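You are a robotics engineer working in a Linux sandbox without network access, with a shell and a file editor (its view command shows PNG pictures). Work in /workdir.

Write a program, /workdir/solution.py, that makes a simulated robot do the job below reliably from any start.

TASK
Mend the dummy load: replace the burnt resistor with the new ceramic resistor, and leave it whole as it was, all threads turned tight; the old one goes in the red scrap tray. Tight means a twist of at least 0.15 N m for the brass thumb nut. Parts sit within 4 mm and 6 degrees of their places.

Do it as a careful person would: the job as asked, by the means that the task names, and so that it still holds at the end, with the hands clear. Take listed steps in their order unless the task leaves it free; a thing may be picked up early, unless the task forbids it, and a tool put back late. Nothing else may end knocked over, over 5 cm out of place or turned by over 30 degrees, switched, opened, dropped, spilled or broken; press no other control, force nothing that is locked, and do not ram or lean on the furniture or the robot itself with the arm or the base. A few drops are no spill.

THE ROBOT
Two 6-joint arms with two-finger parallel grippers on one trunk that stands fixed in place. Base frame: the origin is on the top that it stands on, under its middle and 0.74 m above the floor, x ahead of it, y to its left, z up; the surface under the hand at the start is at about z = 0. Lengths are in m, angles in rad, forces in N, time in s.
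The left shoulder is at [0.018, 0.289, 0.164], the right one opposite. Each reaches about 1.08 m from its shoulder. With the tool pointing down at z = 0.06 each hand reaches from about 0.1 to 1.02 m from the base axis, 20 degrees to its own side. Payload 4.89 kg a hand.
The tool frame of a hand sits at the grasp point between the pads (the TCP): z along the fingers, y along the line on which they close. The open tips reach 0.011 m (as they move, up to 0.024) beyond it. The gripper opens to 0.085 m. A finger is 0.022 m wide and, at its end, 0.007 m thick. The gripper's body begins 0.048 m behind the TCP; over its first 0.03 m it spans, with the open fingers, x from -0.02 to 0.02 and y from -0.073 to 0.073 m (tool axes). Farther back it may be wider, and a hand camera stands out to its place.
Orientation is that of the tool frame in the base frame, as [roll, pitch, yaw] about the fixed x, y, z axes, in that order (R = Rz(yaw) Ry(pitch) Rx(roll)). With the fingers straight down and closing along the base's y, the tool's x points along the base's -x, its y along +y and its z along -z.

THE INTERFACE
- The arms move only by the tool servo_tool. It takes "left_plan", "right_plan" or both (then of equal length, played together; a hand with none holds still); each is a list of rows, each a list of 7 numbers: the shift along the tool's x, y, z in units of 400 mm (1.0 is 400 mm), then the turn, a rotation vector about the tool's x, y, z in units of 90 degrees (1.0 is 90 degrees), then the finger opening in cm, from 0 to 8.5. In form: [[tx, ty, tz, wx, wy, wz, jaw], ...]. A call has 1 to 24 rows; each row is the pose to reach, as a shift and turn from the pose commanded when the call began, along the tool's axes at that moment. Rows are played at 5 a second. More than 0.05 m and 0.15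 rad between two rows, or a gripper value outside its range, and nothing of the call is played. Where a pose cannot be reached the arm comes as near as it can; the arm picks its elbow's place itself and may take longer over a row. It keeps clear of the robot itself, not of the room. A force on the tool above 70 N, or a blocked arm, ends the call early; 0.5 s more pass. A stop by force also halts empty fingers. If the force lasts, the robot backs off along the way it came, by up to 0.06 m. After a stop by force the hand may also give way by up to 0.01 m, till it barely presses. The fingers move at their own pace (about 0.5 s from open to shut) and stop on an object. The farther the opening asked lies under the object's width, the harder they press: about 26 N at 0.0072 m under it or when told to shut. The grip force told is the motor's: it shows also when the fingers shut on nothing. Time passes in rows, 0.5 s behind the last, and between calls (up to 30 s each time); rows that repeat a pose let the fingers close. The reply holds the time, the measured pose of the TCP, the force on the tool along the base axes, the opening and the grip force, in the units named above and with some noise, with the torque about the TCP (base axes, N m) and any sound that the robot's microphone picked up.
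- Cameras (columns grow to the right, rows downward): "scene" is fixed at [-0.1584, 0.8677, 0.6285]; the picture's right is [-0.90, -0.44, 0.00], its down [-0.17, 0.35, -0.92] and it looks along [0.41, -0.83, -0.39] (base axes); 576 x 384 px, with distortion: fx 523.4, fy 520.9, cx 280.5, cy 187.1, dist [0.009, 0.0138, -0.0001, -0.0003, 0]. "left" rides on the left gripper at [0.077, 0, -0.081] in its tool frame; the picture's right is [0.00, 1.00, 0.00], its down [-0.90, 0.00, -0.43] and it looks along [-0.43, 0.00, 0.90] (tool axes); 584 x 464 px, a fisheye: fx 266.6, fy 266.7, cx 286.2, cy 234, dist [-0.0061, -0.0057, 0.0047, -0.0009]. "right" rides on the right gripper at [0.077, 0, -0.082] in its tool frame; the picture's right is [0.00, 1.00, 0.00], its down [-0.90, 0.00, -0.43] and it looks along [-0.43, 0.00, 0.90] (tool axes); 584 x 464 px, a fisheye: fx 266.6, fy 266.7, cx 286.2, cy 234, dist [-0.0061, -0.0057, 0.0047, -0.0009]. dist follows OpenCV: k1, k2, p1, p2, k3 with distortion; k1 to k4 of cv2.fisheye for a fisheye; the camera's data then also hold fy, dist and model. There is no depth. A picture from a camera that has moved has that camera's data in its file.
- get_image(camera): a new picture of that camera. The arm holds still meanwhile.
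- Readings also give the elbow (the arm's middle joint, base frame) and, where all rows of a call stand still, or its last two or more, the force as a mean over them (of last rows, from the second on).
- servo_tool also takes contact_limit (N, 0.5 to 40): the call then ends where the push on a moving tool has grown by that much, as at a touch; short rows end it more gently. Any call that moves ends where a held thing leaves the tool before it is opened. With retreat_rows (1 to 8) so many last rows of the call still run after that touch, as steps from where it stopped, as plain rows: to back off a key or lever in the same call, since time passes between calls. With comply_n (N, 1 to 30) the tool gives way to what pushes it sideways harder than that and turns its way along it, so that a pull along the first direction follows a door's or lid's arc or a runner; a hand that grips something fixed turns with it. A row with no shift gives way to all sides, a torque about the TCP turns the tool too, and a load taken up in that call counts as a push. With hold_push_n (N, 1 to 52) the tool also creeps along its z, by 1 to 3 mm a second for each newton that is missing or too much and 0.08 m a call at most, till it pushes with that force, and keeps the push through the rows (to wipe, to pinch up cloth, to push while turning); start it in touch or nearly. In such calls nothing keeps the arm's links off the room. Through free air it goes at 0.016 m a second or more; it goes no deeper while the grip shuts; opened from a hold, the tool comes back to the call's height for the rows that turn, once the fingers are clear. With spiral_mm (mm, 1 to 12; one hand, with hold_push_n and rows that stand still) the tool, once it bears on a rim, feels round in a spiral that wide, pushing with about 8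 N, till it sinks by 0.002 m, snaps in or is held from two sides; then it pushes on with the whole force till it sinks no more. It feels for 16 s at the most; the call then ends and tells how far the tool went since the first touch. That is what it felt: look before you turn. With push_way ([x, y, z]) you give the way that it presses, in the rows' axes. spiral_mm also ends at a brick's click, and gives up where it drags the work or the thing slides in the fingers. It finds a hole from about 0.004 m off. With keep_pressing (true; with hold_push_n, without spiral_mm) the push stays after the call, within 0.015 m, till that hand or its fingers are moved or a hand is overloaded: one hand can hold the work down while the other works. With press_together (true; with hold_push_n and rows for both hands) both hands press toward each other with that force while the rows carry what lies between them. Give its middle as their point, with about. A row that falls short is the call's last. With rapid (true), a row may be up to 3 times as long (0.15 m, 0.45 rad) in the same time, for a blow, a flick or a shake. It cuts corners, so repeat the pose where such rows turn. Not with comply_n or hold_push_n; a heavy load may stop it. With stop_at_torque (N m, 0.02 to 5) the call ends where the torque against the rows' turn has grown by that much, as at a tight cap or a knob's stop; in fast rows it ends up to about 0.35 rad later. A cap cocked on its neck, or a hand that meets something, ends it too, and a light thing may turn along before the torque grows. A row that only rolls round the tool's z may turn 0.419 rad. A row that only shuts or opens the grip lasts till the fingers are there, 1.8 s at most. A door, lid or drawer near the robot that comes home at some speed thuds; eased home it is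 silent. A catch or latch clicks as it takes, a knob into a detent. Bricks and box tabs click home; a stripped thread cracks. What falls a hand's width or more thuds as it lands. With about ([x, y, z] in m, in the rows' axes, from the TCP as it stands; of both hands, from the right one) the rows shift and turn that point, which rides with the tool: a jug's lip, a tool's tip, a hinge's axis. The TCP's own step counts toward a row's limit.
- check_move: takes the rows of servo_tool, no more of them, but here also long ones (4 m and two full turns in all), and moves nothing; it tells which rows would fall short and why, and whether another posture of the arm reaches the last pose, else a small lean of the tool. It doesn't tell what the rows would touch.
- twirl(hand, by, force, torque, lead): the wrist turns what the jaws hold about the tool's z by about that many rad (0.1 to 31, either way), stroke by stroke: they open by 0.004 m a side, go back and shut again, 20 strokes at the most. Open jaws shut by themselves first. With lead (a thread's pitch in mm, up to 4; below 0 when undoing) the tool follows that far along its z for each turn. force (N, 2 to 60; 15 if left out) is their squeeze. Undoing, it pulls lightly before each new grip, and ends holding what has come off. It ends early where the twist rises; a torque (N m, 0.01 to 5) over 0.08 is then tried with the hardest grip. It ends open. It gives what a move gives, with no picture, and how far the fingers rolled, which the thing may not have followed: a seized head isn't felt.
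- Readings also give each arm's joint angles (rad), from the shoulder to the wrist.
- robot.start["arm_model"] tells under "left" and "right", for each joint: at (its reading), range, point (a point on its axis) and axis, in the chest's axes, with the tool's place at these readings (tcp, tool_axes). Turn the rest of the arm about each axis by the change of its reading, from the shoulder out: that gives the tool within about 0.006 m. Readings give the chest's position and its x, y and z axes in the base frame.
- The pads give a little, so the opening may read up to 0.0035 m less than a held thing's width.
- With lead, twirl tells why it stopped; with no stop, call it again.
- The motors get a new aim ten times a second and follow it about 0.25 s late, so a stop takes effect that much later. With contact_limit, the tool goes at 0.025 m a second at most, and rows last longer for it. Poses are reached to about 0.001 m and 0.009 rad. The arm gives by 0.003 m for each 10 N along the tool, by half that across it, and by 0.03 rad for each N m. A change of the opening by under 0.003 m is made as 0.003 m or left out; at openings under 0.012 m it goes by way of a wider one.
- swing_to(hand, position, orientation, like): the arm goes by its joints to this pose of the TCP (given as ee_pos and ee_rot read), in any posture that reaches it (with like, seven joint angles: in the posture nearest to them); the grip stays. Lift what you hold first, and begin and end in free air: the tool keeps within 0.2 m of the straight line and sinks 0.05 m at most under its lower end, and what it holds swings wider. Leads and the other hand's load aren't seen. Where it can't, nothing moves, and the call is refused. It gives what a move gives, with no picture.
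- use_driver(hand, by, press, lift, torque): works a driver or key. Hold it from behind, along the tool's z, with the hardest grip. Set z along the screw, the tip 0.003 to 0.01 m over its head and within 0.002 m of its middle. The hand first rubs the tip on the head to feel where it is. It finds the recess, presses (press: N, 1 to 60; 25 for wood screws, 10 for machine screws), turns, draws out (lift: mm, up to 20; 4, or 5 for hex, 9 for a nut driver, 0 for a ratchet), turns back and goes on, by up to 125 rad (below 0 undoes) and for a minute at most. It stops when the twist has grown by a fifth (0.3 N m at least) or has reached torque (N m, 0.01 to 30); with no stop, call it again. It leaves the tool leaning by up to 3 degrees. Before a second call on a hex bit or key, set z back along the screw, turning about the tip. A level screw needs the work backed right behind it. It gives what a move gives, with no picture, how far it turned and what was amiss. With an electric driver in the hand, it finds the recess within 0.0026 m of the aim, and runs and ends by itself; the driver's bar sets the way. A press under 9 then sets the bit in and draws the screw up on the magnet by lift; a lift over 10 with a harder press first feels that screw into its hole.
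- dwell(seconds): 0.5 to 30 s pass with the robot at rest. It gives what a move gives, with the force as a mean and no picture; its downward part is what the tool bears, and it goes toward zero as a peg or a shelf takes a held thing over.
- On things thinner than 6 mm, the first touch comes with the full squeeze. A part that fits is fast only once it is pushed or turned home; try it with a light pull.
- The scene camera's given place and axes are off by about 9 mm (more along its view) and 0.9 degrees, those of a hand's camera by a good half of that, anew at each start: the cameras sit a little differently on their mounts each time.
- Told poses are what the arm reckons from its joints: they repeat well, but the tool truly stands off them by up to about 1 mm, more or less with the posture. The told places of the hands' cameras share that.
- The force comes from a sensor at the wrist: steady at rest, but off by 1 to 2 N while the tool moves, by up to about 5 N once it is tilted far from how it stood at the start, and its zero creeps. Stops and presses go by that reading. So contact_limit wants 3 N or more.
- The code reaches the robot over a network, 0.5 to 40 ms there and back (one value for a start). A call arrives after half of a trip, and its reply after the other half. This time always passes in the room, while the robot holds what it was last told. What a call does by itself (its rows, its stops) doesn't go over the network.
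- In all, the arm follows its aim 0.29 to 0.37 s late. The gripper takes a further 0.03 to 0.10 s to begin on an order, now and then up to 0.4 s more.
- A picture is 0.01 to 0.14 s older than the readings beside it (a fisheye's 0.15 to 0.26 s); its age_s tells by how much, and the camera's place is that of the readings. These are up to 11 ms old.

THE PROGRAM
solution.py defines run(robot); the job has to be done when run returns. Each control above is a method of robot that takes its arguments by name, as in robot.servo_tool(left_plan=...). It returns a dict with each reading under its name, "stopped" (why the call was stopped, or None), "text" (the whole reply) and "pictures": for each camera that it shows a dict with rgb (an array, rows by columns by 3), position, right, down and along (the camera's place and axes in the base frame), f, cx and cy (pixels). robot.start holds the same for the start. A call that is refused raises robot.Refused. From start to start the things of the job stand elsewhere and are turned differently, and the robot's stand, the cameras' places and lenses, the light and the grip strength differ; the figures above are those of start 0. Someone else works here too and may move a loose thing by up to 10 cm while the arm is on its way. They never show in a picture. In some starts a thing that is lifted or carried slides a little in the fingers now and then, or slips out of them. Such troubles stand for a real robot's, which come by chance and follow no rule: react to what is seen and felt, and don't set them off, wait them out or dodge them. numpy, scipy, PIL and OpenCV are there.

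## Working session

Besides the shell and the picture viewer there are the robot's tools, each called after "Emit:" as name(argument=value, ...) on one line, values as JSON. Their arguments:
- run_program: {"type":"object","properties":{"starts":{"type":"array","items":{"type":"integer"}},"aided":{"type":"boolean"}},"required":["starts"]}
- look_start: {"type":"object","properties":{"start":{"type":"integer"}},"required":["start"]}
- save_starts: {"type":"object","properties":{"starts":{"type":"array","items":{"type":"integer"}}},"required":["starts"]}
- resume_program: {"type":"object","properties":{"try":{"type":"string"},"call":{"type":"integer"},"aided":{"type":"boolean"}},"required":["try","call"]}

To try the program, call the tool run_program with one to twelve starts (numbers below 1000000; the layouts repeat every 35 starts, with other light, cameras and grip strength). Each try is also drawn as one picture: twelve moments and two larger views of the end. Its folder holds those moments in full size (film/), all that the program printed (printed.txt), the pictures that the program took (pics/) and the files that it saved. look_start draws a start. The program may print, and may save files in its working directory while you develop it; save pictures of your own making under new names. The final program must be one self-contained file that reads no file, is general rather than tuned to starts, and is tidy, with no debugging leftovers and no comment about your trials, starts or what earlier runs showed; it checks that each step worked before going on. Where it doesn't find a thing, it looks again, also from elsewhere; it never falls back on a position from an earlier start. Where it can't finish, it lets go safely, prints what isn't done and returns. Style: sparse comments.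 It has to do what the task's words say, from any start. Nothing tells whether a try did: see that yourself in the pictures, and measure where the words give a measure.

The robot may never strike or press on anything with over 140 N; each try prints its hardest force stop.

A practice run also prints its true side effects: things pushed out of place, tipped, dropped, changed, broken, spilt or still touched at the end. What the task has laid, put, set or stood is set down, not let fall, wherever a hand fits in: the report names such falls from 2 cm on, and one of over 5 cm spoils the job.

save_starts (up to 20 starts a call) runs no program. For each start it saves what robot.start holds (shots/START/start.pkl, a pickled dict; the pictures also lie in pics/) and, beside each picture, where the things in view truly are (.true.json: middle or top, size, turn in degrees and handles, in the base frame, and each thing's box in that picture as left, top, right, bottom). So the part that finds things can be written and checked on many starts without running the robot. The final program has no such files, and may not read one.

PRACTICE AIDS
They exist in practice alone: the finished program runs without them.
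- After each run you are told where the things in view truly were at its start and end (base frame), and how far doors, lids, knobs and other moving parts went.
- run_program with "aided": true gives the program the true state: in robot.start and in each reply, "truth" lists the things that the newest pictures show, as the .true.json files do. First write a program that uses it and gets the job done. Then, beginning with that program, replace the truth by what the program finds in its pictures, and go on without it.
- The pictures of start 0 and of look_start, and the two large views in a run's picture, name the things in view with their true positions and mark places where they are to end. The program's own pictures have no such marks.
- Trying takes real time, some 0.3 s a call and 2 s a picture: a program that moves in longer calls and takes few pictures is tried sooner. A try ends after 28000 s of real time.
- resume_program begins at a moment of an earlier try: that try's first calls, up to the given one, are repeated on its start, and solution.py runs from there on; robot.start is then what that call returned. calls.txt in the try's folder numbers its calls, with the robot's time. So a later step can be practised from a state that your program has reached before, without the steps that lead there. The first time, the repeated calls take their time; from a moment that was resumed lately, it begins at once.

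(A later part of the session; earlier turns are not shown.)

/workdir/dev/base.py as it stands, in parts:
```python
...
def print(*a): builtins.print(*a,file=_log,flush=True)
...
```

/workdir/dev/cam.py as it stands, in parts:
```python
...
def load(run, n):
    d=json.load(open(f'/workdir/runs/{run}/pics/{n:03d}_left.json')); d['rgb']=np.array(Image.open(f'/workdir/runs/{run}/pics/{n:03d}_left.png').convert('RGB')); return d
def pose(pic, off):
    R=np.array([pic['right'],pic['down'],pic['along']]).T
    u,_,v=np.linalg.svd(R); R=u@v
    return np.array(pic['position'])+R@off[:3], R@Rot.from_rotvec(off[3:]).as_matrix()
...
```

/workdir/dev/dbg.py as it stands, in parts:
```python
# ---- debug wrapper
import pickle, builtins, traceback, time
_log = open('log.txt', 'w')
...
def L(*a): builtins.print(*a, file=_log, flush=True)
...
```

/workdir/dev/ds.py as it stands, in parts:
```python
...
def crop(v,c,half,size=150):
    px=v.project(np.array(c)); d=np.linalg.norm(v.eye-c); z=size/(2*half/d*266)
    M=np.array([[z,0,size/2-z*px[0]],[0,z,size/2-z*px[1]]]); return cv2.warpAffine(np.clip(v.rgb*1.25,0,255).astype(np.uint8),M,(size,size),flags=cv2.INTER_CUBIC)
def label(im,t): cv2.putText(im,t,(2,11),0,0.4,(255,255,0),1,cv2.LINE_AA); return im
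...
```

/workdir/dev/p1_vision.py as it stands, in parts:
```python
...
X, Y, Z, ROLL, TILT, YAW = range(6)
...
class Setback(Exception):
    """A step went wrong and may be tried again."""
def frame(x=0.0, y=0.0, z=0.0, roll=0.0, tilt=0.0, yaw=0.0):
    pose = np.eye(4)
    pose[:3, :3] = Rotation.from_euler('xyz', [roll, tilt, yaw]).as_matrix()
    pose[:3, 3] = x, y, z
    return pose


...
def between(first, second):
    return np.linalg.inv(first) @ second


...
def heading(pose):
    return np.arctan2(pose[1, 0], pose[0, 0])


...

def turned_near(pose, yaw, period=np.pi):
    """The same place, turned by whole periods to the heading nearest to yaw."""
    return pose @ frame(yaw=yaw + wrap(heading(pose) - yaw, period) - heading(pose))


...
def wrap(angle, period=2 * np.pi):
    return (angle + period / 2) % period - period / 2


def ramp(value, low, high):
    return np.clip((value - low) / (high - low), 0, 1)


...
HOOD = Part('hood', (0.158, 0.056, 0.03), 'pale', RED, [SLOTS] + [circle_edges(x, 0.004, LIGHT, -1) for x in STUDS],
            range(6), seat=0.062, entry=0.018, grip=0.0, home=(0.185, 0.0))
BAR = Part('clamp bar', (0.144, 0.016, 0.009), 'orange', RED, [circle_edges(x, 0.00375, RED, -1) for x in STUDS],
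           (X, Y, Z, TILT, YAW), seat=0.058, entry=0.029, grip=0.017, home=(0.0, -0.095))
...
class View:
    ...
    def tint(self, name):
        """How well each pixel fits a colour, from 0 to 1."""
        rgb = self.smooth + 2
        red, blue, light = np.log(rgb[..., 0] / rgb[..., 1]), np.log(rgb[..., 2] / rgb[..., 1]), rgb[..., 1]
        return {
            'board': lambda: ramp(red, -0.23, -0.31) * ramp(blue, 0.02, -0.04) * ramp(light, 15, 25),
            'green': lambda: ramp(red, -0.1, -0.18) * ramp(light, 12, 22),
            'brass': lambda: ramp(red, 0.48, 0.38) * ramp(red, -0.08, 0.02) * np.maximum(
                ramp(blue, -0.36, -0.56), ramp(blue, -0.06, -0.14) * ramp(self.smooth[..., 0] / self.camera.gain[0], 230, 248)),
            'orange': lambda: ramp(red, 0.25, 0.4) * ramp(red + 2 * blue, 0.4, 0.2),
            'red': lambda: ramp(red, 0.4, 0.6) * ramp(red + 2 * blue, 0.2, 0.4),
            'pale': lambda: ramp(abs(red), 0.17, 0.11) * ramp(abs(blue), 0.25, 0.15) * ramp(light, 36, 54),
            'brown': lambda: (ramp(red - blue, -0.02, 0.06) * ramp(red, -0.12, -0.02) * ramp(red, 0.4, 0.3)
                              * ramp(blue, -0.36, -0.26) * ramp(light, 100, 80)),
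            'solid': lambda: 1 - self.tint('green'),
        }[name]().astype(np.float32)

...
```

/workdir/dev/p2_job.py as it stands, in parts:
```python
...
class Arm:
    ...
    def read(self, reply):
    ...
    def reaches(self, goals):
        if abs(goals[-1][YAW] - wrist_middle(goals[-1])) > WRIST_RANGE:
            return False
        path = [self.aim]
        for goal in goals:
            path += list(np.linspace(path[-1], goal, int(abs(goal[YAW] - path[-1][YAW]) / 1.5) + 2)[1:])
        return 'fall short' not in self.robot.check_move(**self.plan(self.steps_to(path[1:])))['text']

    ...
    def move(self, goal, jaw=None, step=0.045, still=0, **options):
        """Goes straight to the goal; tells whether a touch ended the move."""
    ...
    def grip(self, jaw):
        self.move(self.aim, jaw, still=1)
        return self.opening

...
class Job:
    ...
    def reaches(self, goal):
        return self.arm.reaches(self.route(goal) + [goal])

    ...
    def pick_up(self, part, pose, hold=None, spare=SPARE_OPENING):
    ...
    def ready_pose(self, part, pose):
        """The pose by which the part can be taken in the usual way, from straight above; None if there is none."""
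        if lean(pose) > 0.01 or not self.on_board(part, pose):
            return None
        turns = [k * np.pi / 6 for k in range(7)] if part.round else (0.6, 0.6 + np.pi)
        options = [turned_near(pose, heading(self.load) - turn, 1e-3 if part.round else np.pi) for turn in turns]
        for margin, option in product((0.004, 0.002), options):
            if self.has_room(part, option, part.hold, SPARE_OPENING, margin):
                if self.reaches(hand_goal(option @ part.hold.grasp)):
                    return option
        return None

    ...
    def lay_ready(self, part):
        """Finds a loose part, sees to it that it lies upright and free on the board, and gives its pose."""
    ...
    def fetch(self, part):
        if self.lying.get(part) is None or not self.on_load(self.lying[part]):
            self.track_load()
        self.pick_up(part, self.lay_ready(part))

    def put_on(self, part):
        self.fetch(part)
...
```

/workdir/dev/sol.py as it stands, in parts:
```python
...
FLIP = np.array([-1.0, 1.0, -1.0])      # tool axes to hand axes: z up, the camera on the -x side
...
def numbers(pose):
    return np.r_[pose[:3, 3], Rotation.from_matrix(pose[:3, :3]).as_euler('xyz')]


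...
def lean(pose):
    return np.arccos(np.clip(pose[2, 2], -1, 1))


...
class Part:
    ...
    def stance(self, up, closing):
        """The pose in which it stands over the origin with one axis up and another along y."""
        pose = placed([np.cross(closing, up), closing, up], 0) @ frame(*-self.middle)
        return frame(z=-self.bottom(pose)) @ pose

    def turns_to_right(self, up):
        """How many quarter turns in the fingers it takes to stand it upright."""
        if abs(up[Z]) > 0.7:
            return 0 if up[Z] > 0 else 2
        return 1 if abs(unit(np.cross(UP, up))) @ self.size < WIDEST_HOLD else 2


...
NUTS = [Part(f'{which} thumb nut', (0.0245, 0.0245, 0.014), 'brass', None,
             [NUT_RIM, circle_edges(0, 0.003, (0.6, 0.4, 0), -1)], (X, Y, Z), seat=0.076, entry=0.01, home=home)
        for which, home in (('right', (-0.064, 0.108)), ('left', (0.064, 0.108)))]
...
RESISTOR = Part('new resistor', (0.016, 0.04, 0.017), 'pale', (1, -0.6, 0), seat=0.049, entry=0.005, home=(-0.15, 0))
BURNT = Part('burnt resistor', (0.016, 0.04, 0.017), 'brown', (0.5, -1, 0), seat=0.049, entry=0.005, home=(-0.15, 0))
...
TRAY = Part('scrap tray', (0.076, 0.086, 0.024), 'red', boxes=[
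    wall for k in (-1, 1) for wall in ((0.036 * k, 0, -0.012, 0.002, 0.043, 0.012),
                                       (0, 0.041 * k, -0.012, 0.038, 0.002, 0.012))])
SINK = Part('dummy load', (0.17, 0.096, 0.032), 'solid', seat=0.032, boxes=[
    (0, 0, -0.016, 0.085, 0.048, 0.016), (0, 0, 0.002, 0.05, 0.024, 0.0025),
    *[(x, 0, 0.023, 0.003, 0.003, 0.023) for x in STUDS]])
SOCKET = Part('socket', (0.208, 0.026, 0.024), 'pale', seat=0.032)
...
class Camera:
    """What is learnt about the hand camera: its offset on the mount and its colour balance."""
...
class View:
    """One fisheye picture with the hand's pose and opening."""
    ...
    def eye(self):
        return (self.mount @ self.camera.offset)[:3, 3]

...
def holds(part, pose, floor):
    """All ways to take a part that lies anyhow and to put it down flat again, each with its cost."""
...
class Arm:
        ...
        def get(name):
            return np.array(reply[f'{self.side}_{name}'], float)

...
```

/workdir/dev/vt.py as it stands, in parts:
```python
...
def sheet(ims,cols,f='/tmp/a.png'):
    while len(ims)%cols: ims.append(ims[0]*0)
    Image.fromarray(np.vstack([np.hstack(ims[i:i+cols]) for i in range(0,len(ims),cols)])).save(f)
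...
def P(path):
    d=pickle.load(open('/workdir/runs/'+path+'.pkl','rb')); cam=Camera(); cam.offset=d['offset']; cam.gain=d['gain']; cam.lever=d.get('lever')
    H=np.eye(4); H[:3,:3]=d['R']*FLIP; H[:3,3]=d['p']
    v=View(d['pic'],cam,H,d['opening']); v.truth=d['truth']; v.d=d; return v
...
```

```bash
cd /workdir/dev && python - <<'E'
import re
s=open('p2_job.py').read()
old=s[s.index("        turns = [k * np.pi / 6 for k in range(7)] if part.round"):s.index("        for margin, option in product((0.004, 0.002), options):")]
new='''        first = frame(*pose[:3, 3], yaw=heading(self.load)) if part.round else pose
        options = [first @ frame(yaw=-turn) for turn in np.linspace(0, np.pi, 7 if part.round else 2)]
'''
s=s.replace(old,new)
s=s.replace('''        self.pick_up(part, self.lay_ready(part))

    def put_on''','''        ready = self.lay_ready(part)
        turn = between(ready, self.lying[part])
        self.pick_up(part, ready)
        if part in (HOOD, BAR):
            self.inside = self.inside @ turn

    def put_on''')
open('p2_job.py','w').write(s)
s=open('p1_vision.py').read()
s=s.replace('''            'brass': lambda: ramp(red, 0.48, 0.38) * ramp(red, -0.08, 0.02) * np.maximum(
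                ramp(blue, -0.36, -0.56), ramp(blue, -0.06, -0.14) * ramp(self.smooth[..., 0] / self.camera.gain[0], 230, 248)),
''','''            'glare': lambda: ramp(blue, -0.06, -0.14) * ramp(self.smooth[..., 0] / self.camera.gain[0], 230, 248),
            'brass': lambda: (ramp(red, 0.48, 0.38) * ramp(red, -0.08, 0.02)
                              * np.maximum(ramp(blue, -0.36, -0.56), self.tint('glare'))),
''')
s=s.replace('''def turned_near(pose, yaw, period=np.pi):
    """The same place, turned by whole periods to the heading nearest to yaw."""
    return pose @ frame(yaw=yaw + wrap(heading(pose) - yaw, period) - heading(pose))''','''def turned_near(pose, yaw):
    """The same place, turned by half turns to the heading nearest to yaw."""
    return pose @ frame(yaw=yaw + wrap(heading(pose) - yaw, np.pi) - heading(pose))''')
open('p1_vision.py','w').write(s)
E
grep -n turned_near p*.py
cat > drops.py <<'E'

# ---- deliberate drops, to try the recovery
import warnings; warnings.simplefilter('ignore')
_rng = np.random.default_rng()
_travel = Job.travel
_state = dict(n=0, seen=set())
_P = {'right thumb nut': .25, 'left thumb nut': .25, 'hood': .25, 'clamp bar': .3, 'new resistor': .5, 'burnt resistor': .4}
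def _trav(self, goal, jaw=None):
    part, arm = self.held, self.arm
    if part and self.carrying and _state['n'] < 3 and id(self.inside) not in _state['seen'] and np.linalg.norm((goal - arm.aim)[:2]) > 0.03:
        _state['seen'].add(id(self.inside)); _state.setdefault('keep', []).append(self.inside)
        if _rng.random() < _P[part.name]:
            _state['n'] += 1
            route = self.route(goal)
            f = _rng.uniform(-0.25, 1.0)
            if f < 0: arm.move(arm.aim + (1 + f / .25) * (route[0] - arm.aim), step=0.025)
            else:
                for p in route[:-1]: arm.move(p, step=0.025)
                arm.move(arm.aim + f * (route[-1] - arm.aim), step=0.025)
            tilted = f > 0 and part not in (HOOD, BAR) and _rng.random() < 0.5
            back = arm.aim.copy()
            if tilted:
                g = arm.aim.copy(); g[TILT] += _rng.uniform(0.3, 0.7); g[Z] += 0.01
                if arm.reaches([g]): arm.move(g)
            arm.grip(arm.opening + 0.008); arm.move(back); arm.grip(0.0)
            L('NOTE DROP', part.name, round(f, 2), tilted, arm.at[:3].round(3))
            raise Setback('dropped on purpose')
    return _travel(self, goal, jaw)
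Job.travel = _trav
E
cat > build.sh <<'E'
cd /workdir/dev; cat p1_vision.py p2_job.py > sol.py; cp sol.py ../solution.py
[ "$1" = dbg ] && cat dbg.py >> ../solution.py
[ -n "$2" ] && cat $2 >> ../solution.py
python -m pyflakes sol.py 2>/dev/null; python -c "import sol"; awk 'length>120{print FILENAME": "FNR" too long"}' sol.py
E
sed -i 's/^import pickle, builtins, traceback, time$/import pickle, builtins, traceback, time, warnings; warnings.simplefilter("ignore")/' dbg.py
sh build.sh dbg drops.py
```

```text
p1_vision.py:87:def turned_near(pose, yaw):
p2_job.py:305:                    if self.calibrate_on(turned_near(hood, wrist_middle(hood[:2, 3]) + 0.5)):
p2_job.py:336:            guess = turned_near(level(guess, self.board), heading(self.load))
p2_job.py:828:        tray = turned_near(self.lying[TRAY], wrist_middle(self.lying[TRAY][:2, 3]))
```

Emit:
run_program(starts=[3,9,14,21,25,30,33,34], aided=true)

```text
start 3: the program ran to its end; ended at 1887 s after 1653 calls; force stops 0; side effects: none; picture: runs/027_start3/film.png
truly, at the start (base frame, m): ceramic resistor middle [0.367, 0.007, 0.019], turned 66.0 degrees; grey vented hood middle [0.28, 0.08, 0.057], turned -90.0 degrees; brass thumb nut middle [0.28, 0.144, 0.079], turned -90.0 degrees; brass thumb nut middle [0.28, 0.016, 0.079], turned -90.0 degrees; red scrap tray top [0.205, -0.135, 0.014], turned -90.0 degrees; dummy load leaflet middle [0.529, 0.11, 0.133], turned -90.0 degrees; duster middle [0.252, 0.551, 0.018], its own corners [[0.182, 0.526, 0.001], [0.13, 0.578, 0.007], [0.4, 0.556, 0.001], [0.278, 0.436, 0.001]], 28% lying open; finned heat sink middle [0.28, 0.071, 0.049], turned -90.0 degrees; red scrap tray middle [0.205, -0.135, 0.022], turned -90.0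 degrees; green job board middle [0.27, 0.08, 0.012], turned -90.0 degrees
truly, at the end (base frame, m): ceramic resistor middle [0.28, 0.117, 0.051], turned -90.0 degrees; ceramic resistor middle [0.28, 0.08, 0.051], turned -90.0 degrees; ceramic resistor middle [0.297, -0.071, 0.018], turned 174.0 degrees; orange clamp bar middle [0.377, 0.112, 0.015], turned -89.0 degrees; grey vented hood middle [0.279, 0.263, 0.025], turned -150.0 degrees; brass thumb nut middle [0.176, 0.142, 0.017], turned -82.0 degrees; brass thumb nut middle [0.176, 0.016, 0.017], turned -68.0 degrees; burnt resistor middle [0.206, -0.135, 0.023], turned -180.0 degrees; red scrap tray top [0.205, -0.135, 0.014], turned -90.0 degrees; red scrap tray middle [0.205, -0.135, 0.022], turned -90.0 degrees; finned heat sink middle [0.279, 0.071, 0.049], turned -90.0 degrees; green job board middle [0.27, 0.08, 0.012], turned -90.0 degrees; dummy load leaflet middle [0.529, 0.11, 0.133], turned -90.0 degrees
Setback: dropped on purpose.
Setback: dropped on purpose.
Setback: dropped on purpose.
Setback: the new resistor lies awkwardly.
Setback: the new resistor lies awkwardly.
Setback: the new resistor lies awkwardly.
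Setback: the new resistor lies awkwardly.
Setback: the new resistor lies awkwardly.
Not done: fitting the new resistor, fitting the clamp bar, fitting the hood, putting the right thumb nut on, putting the left thumb nut on, tightening the right thumb nut, tightening the left thumb nut, checking the result.

start 9: the program ran to its end; ended at 1550 s after 1451 calls; force stops 0; side effects: none; picture: runs/027_start9/film.png
truly, at the start (base frame, m): ceramic resistor middle [0.372, -0.035, 0.019], turned 97.0 degrees; grey vented hood middle [0.33, 0.18, 0.057], turned -90.0 degrees; brass thumb nut middle [0.33, 0.244, 0.079], turned -90.0 degrees; brass thumb nut middle [0.33, 0.116, 0.079], turned -90.0 degrees; red scrap tray top [0.255, -0.035, 0.014], turned -90.0 degrees; dummy load leaflet middle [0.596, 0.147, 0.133], turned -90.0 degrees; finned heat sink middle [0.33, 0.171, 0.049], turned -90.0 degrees; green job board middle [0.32, 0.18, 0.012], turned -90.0 degrees; red scrap tray middle [0.255, -0.035, 0.022], turned -90.0 degrees
truly, at the end (base frame, m): ceramic resistor middle [0.372, -0.035, 0.019], turned 97.0 degrees; grey vented hood middle [0.33, 0.18, 0.057], turned -90.0 degrees; brass thumb nut middle [0.223, 0.248, 0.017], turned 101.0 degrees; brass thumb nut middle [0.226, 0.116, 0.017], turned -88.0 degrees; red scrap tray top [0.255, -0.035, 0.014], turned -90.0 degrees; finned heat sink middle [0.329, 0.171, 0.049], turned -90.0 degrees; green job board middle [0.32, 0.18, 0.012], turned -90.0 degrees; red scrap tray middle [0.255, -0.035, 0.022], turned -90.0 degrees; dummy load leaflet middle [0.596, 0.147, 0.133], turned -90.0 degrees; duster middle [0.302, 0.651, 0.018], its own corners [[0.232,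 0.626, 0.001], [0.18, 0.678, 0.007], [0.45, 0.656, 0.001], [0.328, 0.536, 0.001]], 28% lying open
Setback: dropped on purpose.
Setback: dropped on purpose.
Setback: the left thumb nut lies awkwardly.
Setback: the left thumb nut lies awkwardly.
Setback: the left thumb nut lies awkwardly.
Setback: the left thumb nut lies awkwardly.
Setback: the left thumb nut lies awkwardly.
Not done: taking the left thumb nut off, taking the hood off, taking the clamp bar off, finding the burnt resistor, scrapping the burnt resistor, fitting the new resistor, fitting the clamp bar, fitting the hood, putting the right thumb nut on, putting the left thumb nut on, tightening the right thumb nut, tightening the left thumb nut, checking the result.

start 14: the program ran to its end; ended at 1155 s after 948 calls; force stops 0; side effects: none; picture: runs/027_start14/film.png
truly, at the start (base frame, m): ceramic resistor middle [0.414, 0.134, 0.019], turned 68.0 degrees; grey vented hood middle [0.33, 0.08, 0.057], turned -90.0 degrees; brass thumb nut middle [0.33, 0.144, 0.079], turned -90.0 degrees; brass thumb nut middle [0.33, 0.016, 0.079], turned -90.0 degrees; red scrap tray top [0.255, -0.135, 0.014], turned -90.0 degrees; dummy load leaflet middle [0.581, -0.001, 0.133], turned -92.0 degrees; red scrap tray middle [0.255, -0.135, 0.022], turned -90.0 degrees
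truly, at the end (base frame, m): ceramic resistor middle [0.327, 0.041, 0.051], turned -91.0 degrees; grey vented hood middle [0.328, 0.08, 0.057], turned 89.0 degrees; brass thumb nut middle [0.329, 0.144, 0.079], turned -110.0 degrees; brass thumb nut middle [0.328, 0.016, 0.079], turned -90.0 degrees; burnt resistor middle [0.255, -0.134, 0.023], turned 180.0 degrees; red scrap tray top [0.255, -0.135, 0.014], turned -90.0 degrees; finned heat sink middle [0.328, 0.071, 0.049], turned -91.0 degrees; green job board middle [0.32, 0.08, 0.012], turned -90.0 degrees; dummy load leaflet middle [0.581, -0.001, 0.133], turned -92.0 degrees; red scrap tray middle [0.255, -0.135, 0.022], turned -90.0 degrees
Setback: dropped on purpose.
Setback: the burnt resistor was not between the fingers.
Setback: dropped on purpose.
Setback: dropped on purpose.
Setback: stopped in row 4 (right hand): the held thing left the tool; the commanded pose is now the measured one.
The dummy load is mended.

start 21: the program ran to its end; ended at 584 s after 388 calls; force stops 0; side effects: none; picture: runs/027_start21/film.png
truly, at the start (base frame, m): ceramic resistor middle [0.409, -0.02, 0.019], turned -161.0 degrees; grey vented hood middle [0.33, -0.02, 0.057], turned -90.0 degrees; brass thumb nut middle [0.33, 0.044, 0.079], turned -90.0 degrees; brass thumb nut middle [0.33, -0.084, 0.079], turned -90.0 degrees; red scrap tray top [0.255, -0.235, 0.014], turned -90.0 degrees; dummy load leaflet middle [0.593, -0.021, 0.133], turned -89.0 degrees; finned heat sink middle [0.33, -0.029, 0.049], turned -90.0 degrees; green job board middle [0.32, -0.02, 0.012], turned -90.0 degrees; red scrap tray middle [0.255, -0.235, 0.022], turned -90.0 degrees
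truly, at the end (base frame, m): ceramic resistor middle [0.329, 0.018, 0.051], turned -90.0 degrees; ceramic resistor middle [0.329, -0.02, 0.051], turned -90.0 degrees; ceramic resistor middle [0.409, -0.02, 0.019], turned -161.0 degrees; orange clamp bar middle [0.392, -0.044, 0.018], turned -83.0 degrees; grey vented hood middle [0.33, 0.164, 0.025], turned -150.0 degrees; brass thumb nut middle [0.226, 0.045, 0.017], turned -69.0 degrees; brass thumb nut middle [0.226, -0.083, 0.017], turned -81.0 degrees; burnt resistor middle [0.329, -0.058, 0.051], turned -90.0 degrees; red scrap tray top [0.255, -0.235, 0.014], turned -90.0 degrees; finned heat sink middle [0.329, -0.029, 0.049], turned -90.0 degrees; green job board middle [0.32, -0.02, 0.012], turned -90.0 degrees; dummy load leaflet middle [0.593, -0.021, 0.133], turned -89.0 degrees; red scrap tray middle [0.255, -0.235, 0.022], turned -90.0 degrees
Setback: dropped on purpose.
Setback: the fingers met something at the clamp bar.
Setback: the fingers met something at the clamp bar.
Setback: the fingers met something at the clamp bar.
Setback: the fingers met something at the clamp bar.
Setback: the fingers met something at the clamp bar.
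Setback: the fingers met something at the clamp bar.
Not done: taking the clamp bar off, finding the burnt resistor, scrapping the burnt resistor, fitting the new resistor, fitting the clamp bar, fitting the hood, putting the right thumb nut on, putting the left thumb nut on, tightening the right thumb nut, tightening the left thumb nut, checking the result.

start 25: the program ran to its end; ended at 641 s after 891 calls; force stops 0; side effects: none; picture: runs/027_start25/film.png
truly, at the start (base frame, m): ceramic resistor middle [0.396, -0.075, 0.019], turned 24.0 degrees; grey vented hood middle [0.28, 0.08, 0.057], turned -90.0 degrees; brass thumb nut middle [0.28, 0.144, 0.079], turned -90.0 degrees; brass thumb nut middle [0.28, 0.016, 0.079], turned -90.0 degrees; red scrap tray top [0.205, -0.135, 0.014], turned -90.0 degrees; dummy load leaflet middle [0.54, 0.214, 0.133], turned -92.0 degrees; finned heat sink middle [0.28, 0.071, 0.049], turned -90.0 degrees; green job board middle [0.27, 0.08, 0.012], turned -90.0 degrees; red scrap tray middle [0.205, -0.135, 0.022], turned -90.0 degrees
truly, at the end (base frame, m): ceramic resistor middle [0.28, 0.117, 0.051], turned -90.0 degrees; ceramic resistor middle [0.279, 0.081, 0.053], turned -94.0 degrees; ceramic resistor middle [0.282, 0.061, 0.052], turned -90.0 degrees; orange clamp bar middle [0.377, 0.08, 0.015], turned -90.0 degrees; grey vented hood middle [0.28, 0.264, 0.025], turned -150.0 degrees; brass thumb nut middle [0.176, 0.143, 0.017], turned -83.0 degrees; brass thumb nut middle [0.177, 0.016, 0.017], turned -86.0 degrees; burnt resistor middle [0.19, -0.13, 0.022], turned -21.0 degrees; red scrap tray top [0.202, -0.135, 0.014], turned -90.0 degrees; finned heat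 sink middle [0.279, 0.071, 0.049], turned -90.0 degrees; green job board middle [0.27, 0.08, 0.012], turned -90.0 degrees; duster middle [0.252, 0.551, 0.018], its own corners [[0.182, 0.526, 0.001], [0.13, 0.578, 0.007], [0.4, 0.556, 0.001], [0.278, 0.436, 0.001]], 28% lying open; dummy load leaflet middle [0.54, 0.214, 0.133], turned -92.0 degrees; red scrap tray middle [0.202, -0.135, 0.022], turned -90.0 degrees
Setback: dropped on purpose.
Setback: dropped on purpose.
Setback: dropped on purpose.
Setback: there is no room for the fingers at the new resistor.
Setback: there is no room for the fingers at the new resistor.
Setback: there is no room for the fingers at the new resistor.
Setback: there is no room for the fingers at the new resistor.
Setback: there is no room for the fingers at the new resistor.
Not done: fitting the new resistor, fitting the clamp bar, fitting the hood, putting the right thumb nut on, putting the left thumb nut on, tightening the right thumb nut, tightening the left thumb nut, checking the result.

start 30: the program ran to its end; ended at 998 s after 793 calls; force stops 0; side effects: none; picture: runs/027_start30/film.png
truly, at the start (base frame, m): ceramic resistor middle [0.459, -0.023, 0.019], turned 4.0 degrees; grey vented hood middle [0.38, -0.02, 0.057], turned -90.0 degrees; brass thumb nut middle [0.38, 0.044, 0.079], turned -90.0 degrees; brass thumb nut middle [0.38, -0.084, 0.079], turned -90.0 degrees; red scrap tray top [0.305, -0.235, 0.014], turned -90.0 degrees; dummy load leaflet middle [0.629, -0.004, 0.133], turned -91.0 degrees; finned heat sink middle [0.38, -0.029, 0.049], turned -90.0 degrees; red scrap tray middle [0.305, -0.235, 0.022], turned -90.0 degrees; green job board middle [0.37, -0.02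, 0.012], turned -90.0 degrees
truly, at the end (base frame, m): ceramic resistor middle [0.378, -0.059, 0.051], turned -91.0 degrees; grey vented hood middle [0.378, -0.02, 0.057], turned -91.0 degrees; brass thumb nut middle [0.379, 0.044, 0.079], turned -73.0 degrees; brass thumb nut middle [0.378, -0.084, 0.079], turned -93.0 degrees; burnt resistor middle [0.305, -0.234, 0.023], turned -180.0 degrees; red scrap tray top [0.305, -0.235, 0.014], turned -90.0 degrees; finned heat sink middle [0.378, -0.029, 0.049], turned -91.0 degrees; dummy load leaflet middle [0.629, -0.004, 0.133], turned -91.0 degrees; green job board middle [0.37, -0.02, 0.012], turned -90.0 degrees; red scrap tray middle [0.305, -0.235, 0.022], turned -90.0 degrees
Setback: dropped on purpose.
Setback: dropped on purpose.
Setback: dropped on purpose.
The dummy load is mended.

start 33: the program ran to its end; ended at 683 s after 504 calls; force stops 0; side effects: none; picture: runs/027_start33/film.png
truly, at the start (base frame, m): ceramic resistor middle [0.365, 0.152, 0.019], turned 41.0 degrees; grey vented hood middle [0.28, 0.08, 0.057], turned -90.0 degrees; brass thumb nut middle [0.28, 0.144, 0.079], turned -90.0 degrees; brass thumb nut middle [0.28, 0.016, 0.079], turned -90.0 degrees; red scrap tray top [0.205, -0.135, 0.014], turned -90.0 degrees; dummy load leaflet middle [0.541, 0.036, 0.133], turned -88.0 degrees; duster middle [0.252, 0.551, 0.018], its own corners [[0.182, 0.526, 0.001], [0.13, 0.578, 0.007], [0.4, 0.556, 0.001], [0.278, 0.436, 0.001]], 28% lying open
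truly, at the end (base frame, m): ceramic resistor middle [0.365, 0.152, 0.019], turned 41.0 degrees; grey vented hood middle [0.28, 0.08, 0.057], turned -90.0 degrees; brass thumb nut middle [0.28, 0.144, 0.079], turned -90.0 degrees; brass thumb nut middle [0.38, 0.018, 0.017], turned -139.0 degrees; red scrap tray top [0.205, -0.135, 0.014], turned -90.0 degrees; dummy load leaflet middle [0.541, 0.036, 0.133], turned -88.0 degrees; finned heat sink middle [0.279, 0.071, 0.049], turned -90.0 degrees; green job board middle [0.27, 0.08, 0.012], turned -90.0 degrees; red scrap tray middle [0.205, -0.135, 0.022], turned -90.0 degrees
Setback: dropped on purpose.
Setback: the fingers met something at the right thumb nut.
Setback: dropped on purpose.
Setback: the right thumb nut was not between the fingers.
Setback: the right thumb nut was not between the fingers.
Setback: stopped in row 4 (right hand): the held thing left the tool; the commanded pose is now the measured one.
Setback: the right thumb nut was not between the fingers.
Not done: taking the right thumb nut off, taking the left thumb nut off, taking the hood off, taking the clamp bar off, finding the burnt resistor, scrapping the burnt resistor, fitting the new resistor, fitting the clamp bar, fitting the hood, putting the right thumb nut on, putting the left thumb nut on, tightening the right thumb nut, tightening the left thumb nut, checking the result.

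start 34: the program ran to its end; ended at 1340 s after 1169 calls; force stops 0; side effects: none; picture: runs/027_start34/film.png
truly, at the start (base frame, m): ceramic resistor middle [0.465, 0.238, 0.019], turned 178.0 degrees; grey vented hood middle [0.38, 0.18, 0.057], turned -90.0 degrees; brass thumb nut middle [0.38, 0.244, 0.079], turned -90.0 degrees; brass thumb nut middle [0.38, 0.116, 0.079], turned -90.0 degrees; red scrap tray top [0.305, -0.035, 0.014], turned -90.0 degrees; dummy load leaflet middle [0.633, 0.214, 0.133], turned -92.0 degrees; red scrap tray middle [0.305, -0.035, 0.022], turned -90.0 degrees; duster middle [0.352, 0.651, 0.018], its own corners [[0.282, 0.626, 0.001], [0.23, 0.678, 0.007], [0.5, 0.656, 0.001], [0.378, 0.536, 0.001]], 28% lying open; finned heat sink middle [0.38, 0.171, 0.049], turned -90.0 degrees; green job board middle [0.37, 0.18, 0.012], turned -90.0 degrees
truly, at the end (base frame, m): ceramic resistor middle [0.38, 0.142, 0.051], turned -90.0 degrees; grey vented hood middle [0.381, 0.18, 0.057], turned -90.0 degrees; brass thumb nut middle [0.38, 0.244, 0.079], turned -115.0 degrees; brass thumb nut middle [0.38, 0.116, 0.079], turned -111.0 degrees; burnt resistor middle [0.307, -0.035, 0.023], turned -179.0 degrees; red scrap tray top [0.305, -0.035, 0.014], turned -90.0 degrees; finned heat sink middle [0.379, 0.171, 0.049], turned -90.0 degrees; green job board middle [0.37, 0.18, 0.012], turned -90.0 degrees; dummy load leaflet middle [0.633, 0.214, 0.133], turned -92.0 degrees; red scrap tray middle [0.305, -0.035, 0.022], turned -90.0 degrees
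Setback: dropped on purpose.
Setback: dropped on purpose.
Setback: dropped on purpose.
Setback: the burnt resistor was not found.
Setback: the burnt resistor was not found.
Setback: the burnt resistor was not found.
The dummy load is mended.
```

```bash
cd /workdir; cat > dev/n.sh <<'E'
# n.sh run from_regex count
awk -v p="$2" '$0~p{f=1} f' /workdir/runs/$1/log.txt | grep -E "^(NOTE|EXC|END)" | grep -v "NOTE twist" | head -${3:-30} | sed 's/ call=[0-9]*//; s/  */ /g' | cut -c1-150
E
sh dev/n.sh 027_start3 "STEP put_on new" 34; grep DROP runs/027_start3/log.txt; echo; sh dev/n.sh 027_start9 DROP 30
```

```text
NOTE STEP put_on new resistor t=463 pic=36 
NOTE located new resistor 0.67 t=488 pic=42 [ 366.8 7.2 11.1 -180. 0. -114.2]
NOTE posture t=488 pic=42 [ 367.2 7.1 26.7 0. 0. -114.2]
NOTE rearrange spare 0.012 width 0.016 t=494 pic=43 [367.2 7.1 34.7 0. 0. 155.8]
NOTE to t=494 pic=43 [280.7 -72.1 34.7 0. 0. 90.3]
NOTE DROP new resistor 0.31 True [ 0.34 -0.02 0.13]
EXC Setback dropped on purpose
NOTE located new resistor 0.68 t=548 pic=49 [377.6 -4.2 18.7 -50.4 90. 0. ]
NOTE posture t=548 pic=49 [366.8 -17.3 17.7 129.6 90. 0. ]
NOTE rearrange spare 0.012 width 0.04 t=554 pic=50 [372.2 -10.7 33.2 0. 0. 50.4]
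NOTE to t=554 pic=50 [280.7 -72.1 33.2 0. 0. 90.3]
NOTE set -0.4 t=578 pic=50 
NOTE located new resistor 0.60 t=599 pic=56 [280.3 -80.6 19.2 89.4 90. 0. ]
NOTE posture t=599 pic=56 [280.3 -80.6 17.7 89.4 90. 0. ]
NOTE rearrange spare 0.012 width 0.04 t=604 pic=57 [280.3 -72.1 33.2 0. 0. -89.4]
NOTE to t=604 pic=57 [ 288.9 -120.1 33.2 0. 0. 90.3]
NOTE set 3.3 t=631 pic=57 
NOTE located new resistor 0.57 t=648 pic=62 [ 288.8 -127.9 19.3 89.5 90. 0. ]
NOTE posture t=648 pic=62 [ 288.6 -110.9 17.7 -90.5 90. 0. ]
NOTE rearrange spare 0.012 width 0.04 t=654 pic=63 [ 288.7 -119.4 33.2 0. 0. 90.5]
NOTE to t=654 pic=63 [280.7 -72.1 33.2 0. 0. 90.3]
NOTE set -0.2 t=677 pic=63 
NOTE located new resistor 0.64 t=694 pic=68 [280.9 -80.2 19. 89.4 90. 0. ]
NOTE posture t=694 pic=68 [280.7 -63.2 17.7 -90.6 90. 0. ]
NOTE rearrange spare 0.012 width 0.04 t=699 pic=69 [280.8 -71.7 33.2 0. 0. 90.6]
NOTE to t=699 pic=69 [ 288.9 -120.1 33.2 0. 0. 90.3]
NOTE DROP new resistor 0.17 False [ 0.28 -0.08 0.14]
EXC Setback dropped on purpose
NOTE located new resistor 0.65 t=740 pic=75 [282.5 -88.4 19.6 95. -90. 0. ]
NOTE posture t=740 pic=75 [281. -71.5 17.7 -95. 90. 0. ]
NOTE rearrange spare 0.012 width 0.04 t=746 pic=76 [281.8 -79.9 33.2 0. 0. 95. ]
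NOTE to t=746 pic=76 [232.5 -48.3 33.2 0. 0. 90.3]
NOTE set -0.1 t=768 pic=76 
NOTE located new resistor 0.57 t=786 pic=81 [231.9 -39.5 19.6 -89.5 -90. 0. ]
NOTE DROP right thumb nut -0.09 False [0.28 0.02 0.13]
NOTE DROP new resistor 0.31 True [ 0.34 -0.02  0.13]
NOTE DROP new resistor 0.17 False [ 0.28 -0.08  0.14]

NOTE DROP left thumb nut 0.58 False [0.27 0.24 0.14]
EXC Setback dropped on purpose
NOTE located left thumb nut 0.55 t=266 pic=16 [253.7 253.8 21.4 0. 0. 14.5]
NOTE posture t=266 pic=16 [253.7 253.8 9.9 180. 0. 14.5]
NOTE located left thumb nut 0.57 t=280 pic=21 [253.8 253.8 11.6 180. 0. 31. ]
NOTE posture t=280 pic=21 [253.8 253.8 9.9 180. 0. 31. ]
NOTE rearrange spare 0.012 width 0.0245 t=286 pic=22 [ 253.8 253.8 36.4 0. 0. -149. ]
NOTE to t=286 pic=22 [218.4 219.9 36.4 0. 0. 90. ]
NOTE set -0.4 t=315 pic=22 
NOTE located left thumb nut 0.52 t=333 pic=28 [217.9 220.1 20.8 0. 0. -60.1]
NOTE posture t=333 pic=28 [217.9 220.1 9.9 180. 0. -60.1]
NOTE drag [-0.87 -0.5 0. ] t=333 pic=28 [ 217.9 220.1 47.4 0. 0. -150. ]
NOTE located left thumb nut 0.54 t=362 pic=33 [217.9 220.4 20.9 0. 0. -72.2]
NOTE posture t=362 pic=33 [217.9 220.4 9.9 180. 0. -72.2]
NOTE drag [-0.97 -0.26 0. ] t=362 pic=33 [ 217.9 220.4 47.4 0. 0. -165. ]
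NOTE located left thumb nut 0.58 t=394 pic=38 [257.8 273.7 22.2 0. 0. -15. ]
NOTE posture t=394 pic=38 [257.8 273.7 9.9 180. -0. -15. ]
NOTE rearrange spare 0.012 width 0.0245 t=399 pic=39 [257.8 273.7 34.4 0. 0. 165. ]
NOTE to t=399 pic=39 [218.4 243.9 34.4 0. 0. 90. ]
NOTE DROP left thumb nut 0.86 False [0.22 0.25 0.14]
EXC Setback dropped on purpose
NOTE located left thumb nut 0.56 t=446 pic=44 [223.7 247.7 21.2 0. 0. -61.8]
NOTE posture t=446 pic=44 [223.7 247.7 9.9 180. 0. -61.8]
NOTE located left thumb nut 0.55 t=459 pic=49 [ 223.5 247.6 11.6 -180. 0. -119.5]
NOTE posture t=459 pic=49 [ 223.5 247.6 9.9 -180. 0. -119.5]
NOTE drag [-0.87 0.5 0. ] t=459 pic=49 [223.5 247.6 47.4 0. 0. 150. ]
NOTE located left thumb nut 0.55 t=486 pic=54 [ 223.4 247.7 11.1 -180. 0. -133.9]
NOTE posture t=486 pic=54 [ 223.4 247.7 9.9 -180. 0. -133.9]
NOTE drag [-0.71 0.71 0. ] t=486 pic=54 [223.4 247.7 47.4 0. 0. 135. ]
NOTE located left thumb nut 0.54 t=513 pic=59 [223.5 247.7 21.8 0. 0. 32.3]
```

```bash
cd /workdir && cat dev/vt.py; cat dev/ds.py | head -40
```

```text
from p1_vision import *
import pickle,time
from PIL import Image
np.set_printoptions(linewidth=200,suppress=True,precision=2)
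def V(path,cam,opening=0.085):
    d=pickle.load(open('/workdir/runs/'+path+'.pkl','rb'))
    H=np.eye(4); H[:3,:3]=d['R']*FLIP; H[:3,3]=d['p']
    v=View(d['pic'],cam,H,d.get('opening',opening)); v.truth=d['truth']; return v
def CAM(st):
    c=Camera()
    for i in range(2): c.balance(V(f'009_start{st}/v00',c))
    return c
def draw(v,edges,pose,reach=1.5,blinds=(),zoom=3,size=600):
    P,px,n,s=v.find_edges(edges,pose,reach,blinds); uv=v.project(carry(pose,P))
    c=(uv.max(0)+uv.min(0))/2; z=min(8,size/((uv.max(0)-uv.min(0)).max()+30))
    M=np.array([[z,0,size/2-z*c[0]],[0,z,size/2-z*c[1]]]); im=cv2.warpAffine(np.clip(v.rgb*1.3,0,255).astype(np.uint8),M,(size,size),flags=cv2.INTER_CUBIC)
    for a,b,k,m in zip(uv,px,s,n):
        ok=k and abs((a-b)@m)<0.9
        cv2.circle(im,tuple(np.round((M@np.r_[a,1])*16).astype(int)),20,(0,255,255) if ok else (255,0,255),-1,cv2.LINE_AA,4)
    return im
def sheet(ims,cols,f='/tmp/a.png'):
    while len(ims)%cols: ims.append(ims[0]*0)
    Image.fromarray(np.vstack([np.hstack(ims[i:i+cols]) for i in range(0,len(ims),cols)])).save(f)
def mm(p): n=numbers(p); return np.r_[n[:3]*1000,np.degrees(n[3:])]
def P(path):
    d=pickle.load(open('/workdir/runs/'+path+'.pkl','rb')); cam=Camera(); cam.offset=d['offset']; cam.gain=d['gain']; cam.lever=d.get('lever')
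    H=np.eye(4); H[:3,:3]=d['R']*FLIP; H[:3,3]=d['p']
    v=View(d['pic'],cam,H,d['opening']); v.truth=d['truth']; v.d=d; return v
PARTS={p.name:p for p in (*NUTS,HOOD,BAR,RESISTOR,BURNT,TRAY)}
from vt import *
import glob,ast,re
D=[]
for f in sorted(glob.glob('/workdir/runs/024_start*/log.txt')):
    for l in open(f):
        if l.startswith('NOTE DROP'):
            name,fr,tilted,a,b,o=ast.literal_eval(l[10:])
            D.append(dict(run=f.split('/')[3],name=name,f=fr,tilted=tilted,pics=[f"{f.split('/')[3]}/p{k:03d}" for k in range(a,b+1)],o=o))
def crop(v,c,half,size=150):
    px=v.project(np.array(c)); d=np.linalg.norm(v.eye-c); z=size/(2*half/d*266)
    M=np.array([[z,0,size/2-z*px[0]],[0,z,size/2-z*px[1]]]); return cv2.warpAffine(np.clip(v.rgb*1.25,0,255).astype(np.uint8),M,(size,size),flags=cv2.INTER_CUBIC)
def label(im,t): cv2.putText(im,t,(2,11),0,0.4,(255,255,0),1,cv2.LINE_AA); return im
if __name__=='__main__':
    import sys
    ims=[]
    for i,d in enumerate(D):
        if re.search(sys.argv[1],d['name']) and d['pics']:
            o=d['o']; half=0.03 if 'nut' in d['name'] else 0.04 if 'resis' in d['name'] else 0.11
            for k in map(int,sys.argv[2]):
                ims.append(label(crop(P(d['pics'][min(k,len(d['pics'])-1)]),o['centre'],half,int(sys.argv[4])),f"{i} {'T' if d['tilted'] else ''} t{o['tilt']} z{o['centre'][2]*1000:.0f}"))
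    sheet(ims,int(sys.argv[3]))
```

```bash
cd /workdir && cat > dev/tr.py <<'E'
import sys,pickle
def T(run,pics,name):
    for k in pics:
        d=pickle.load(open(f'/workdir/runs/{run}/p{k:03d}.pkl','rb'))
        print(k,[(o['centre'],o['yaw'],o['tilt']) for o in d['truth'] if name in o['name'] and 'centre' in o])
if __name__=='__main__': T(sys.argv[1],map(int,sys.argv[3:]),sys.argv[2])
E
python dev/tr.py 027_start9 nut 16 28 38 44; python dev/tr.py 027_start3 ceramic 42 49 56
cd dev; python - <<'E'
from ds import *
ims=[]
for k in (13,14,15,16,25,26,27,28):
    v=P(f'027_start9/p{k:03d}'); c=(0.2537,0.2538,0.017) if k<20 else (0.218,0.22,0.017)
    ims.append(label(crop(v,np.array(c),0.025,240),str(k)))
sheet(ims,4)
E
```

```text
16 [([0.254, 0.253, 0.017], -48.0, 180), ([0.226, 0.116, 0.017], -88.0, 0)]
28 [([0.218, 0.22, 0.017], -168.0, 180), ([0.226, 0.116, 0.017], -88.0, 0)]
38 [([0.258, 0.274, 0.017], 176.0, 180), ([0.226, 0.116, 0.017], -88.0, 0)]
44 [([0.223, 0.247, 0.017], 101.0, 180), ([0.226, 0.116, 0.017], -88.0, 0)]
42 [([0.28, 0.118, 0.051], -90.0, 0), ([0.28, 0.08, 0.051], -90.0, 0), ([0.367, 0.007, 0.019], 66.0, 0)]
49 [([0.28, 0.118, 0.051], -90.0, 0), ([0.28, 0.08, 0.051], -90.0, 0), ([0.372, -0.011, 0.018], -131.0, 90)]
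56 [([0.28, 0.118, 0.051], -90.0, 0), ([0.28, 0.08, 0.051], -90.0, 0), ([0.281, -0.072, 0.018], 174.0, 90)]
```

View /tmp/a.png

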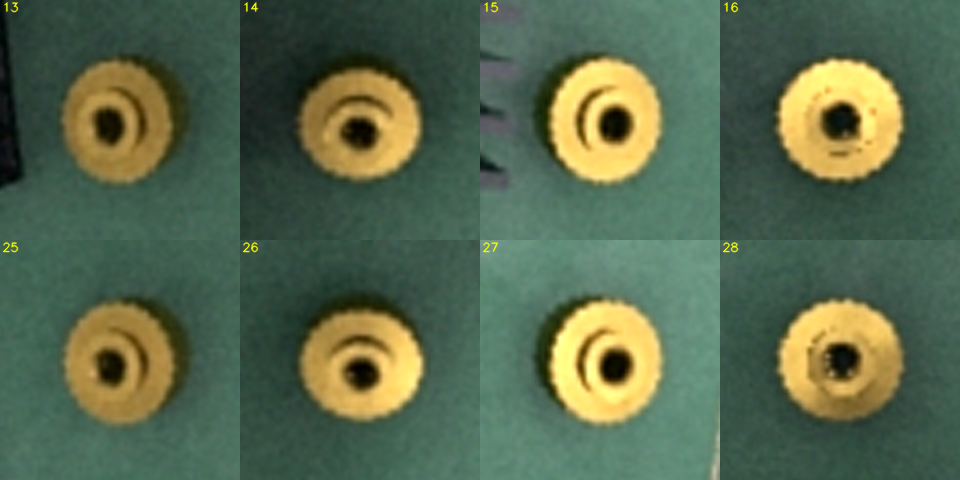

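```bash
cd /workdir/dev; cat > mock.py <<'E'
import sol, pickle, time, warnings; warnings.simplefilter('ignore')
from sol import *
np.set_printoptions(linewidth=200,suppress=True,precision=2)
def mm(p): n=numbers(p); return np.r_[n[:3]*1000,np.degrees(n[3:])].round(1)
PARTS={p.name:p for p in (*NUTS,HOOD,BAR,RESISTOR,BURNT,TRAY,SINK,SOCKET)}
class R: start=pickle.load(open('/workdir/shots/0/start.pkl','rb'))
def P(path):
    d=pickle.load(open('/workdir/runs/'+path+'.pkl','rb')); cam=Camera(); cam.offset=d['offset']; cam.gain=d['gain']; cam.lever=d.get('lever')
    H=np.eye(4); H[:3,:3]=d['R']*FLIP; H[:3,3]=d['p']
    v=View(d['pic'],cam,H,d['opening']); v.truth=d['truth']; v.d=d; return v
def J(path):
    v=P(path); d=v.d; j=Job(R); j.camera=v.camera; j.load=j.bench=d['load']; j.board=j.load[2,3]
    j.fitted={PARTS[n] for n in d['fitted']}; j.lying={PARTS[n]:p for n,p in d['lying'].items()}
    j.reaches=lambda g: True; j.surveys=lambda: iter([v]); j.view=v
    return j
E
python - <<'E'
from mock import *
for run,pic,part in (('027_start3',57,RESISTOR),('027_start9',22,NUTS[1])):
    j=J(f'{run}/p{pic:03d}'); pose=j.lying[part]; print(mm(pose), part.turns_to_right(pose[Z,:3]))
    t=time.time(); H=list(holds(part,pose,j.board)); print(len(H),time.time()-t)
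    from collections import Counter
    print(Counter((h.width,part.turns_to_right(h.stance[Z,:3]),round(np.degrees(lean(pose@h.grasp))),round(np.degrees(lean(h.stance@h.grasp)))) for c,h in H))
E
```

```text
[280.3 -80.6  17.7  89.4  90.    0. ] 1
336 0.038747549057006836
Counter({(np.float64(0.017), 1, 15, 15): 100, (np.float64(0.017), 1, 0, 0): 80, (np.float64(0.017), 1, 30, 30): 40, (np.float64(0.017), 1, 45, 45): 32, (np.float64(0.04), 1, 15, 15): 20, (np.float64(0.04), 1, 0, 0): 16, (np.float64(0.017), 1, 30, 60): 16, (np.float64(0.017), 1, 60, 60): 10, (np.float64(0.04), 1, 30, 30): 8, (np.float64(0.017), 1, 60, 30): 8, (np.float64(0.04), 1, 45, 45): 4, (np.float64(0.04), 1, 60, 60): 2})
[253.8 253.8   9.9 180.    0.   31. ] 2
60 0.03038811683654785
Counter({(np.float64(0.0245), 2, 0, 0): 36, (np.float64(0.0245), 2, 15, 15): 24})
```

```bash
cd /workdir; for f in $(grep -l "left the tool" runs/*/log.txt); do grep -n "left the tool" $f | grep " \. " | while read l; do n=${l%%:*}; step=$(head -$n $f | grep "NOTE STEP" | tail -1 | cut -c11-40); echo "${f:5:11} | $step | $(sed -n "$((n-1))p" $f | grep -oE "\[ ?-?[0-9. -]+\]" | head -1) -> $(echo $l | grep -oE "servo_tool [0-9]+ (\{[^}]*\} )?\[[0-9. -]+\]") $(echo $l | grep -oE "row [0-9]+" | head -1)"; done; done; ls runs | grep -E "^02[0-7]" | wc -l
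```

```text
020_start30 | fitting the first nut t=477 ca |  -> servo_tool 1 {'stop_at_torque': 0.06} [372.3 -96.1 96.6] row 1
020_start33 | taking the hood off t=250 call | [ 0.3  0.  -0.3  0.  -0.2  0. ] -> servo_tool 6 {'contact_limit': 5} [279.4 77.6 102. ] row 6
021_start14 | taking the right thumb nut off | [330.1  15.5 135.1] -> servo_tool 15 [248.5 -31.8 135. ] row 12
021_start9/ | taking the right thumb nut off | [330.4 115.3 135.1] -> servo_tool 16 [251.2 69.2 135.2] row 13
022_start0/ | taking the left thumb nut off  | [329.6  91.4 135. ] -> servo_tool 16 [225.1 169.3 135.2] row 16
022_start14 | fitting the clamp bar t=532 ca | [425.2  22.2  42.4] -> servo_tool 4 [424.7 21.9 136. ] row 4
022_start33 | taking the clamp bar off t=280 | [279.6  77.6 116.9] -> servo_tool 1 [279.5 77.5 122.4] row 1
022_start33 | putting the right thumb nut on | [175.9 -46.5  42.6] -> servo_tool 4 [176.2 -46.3 134.7] row 4
027_start14 | start_nut left thumb nut t=856 | [226.2 144.5  37.8] -> servo_tool 4 [225.7 143.6 135.3] row 4
027_start33 | take_nut_off right thumb nut t | [397.6  25.   41.2] -> servo_tool 4 [397.1 24.6 137. ] row 4
44
```

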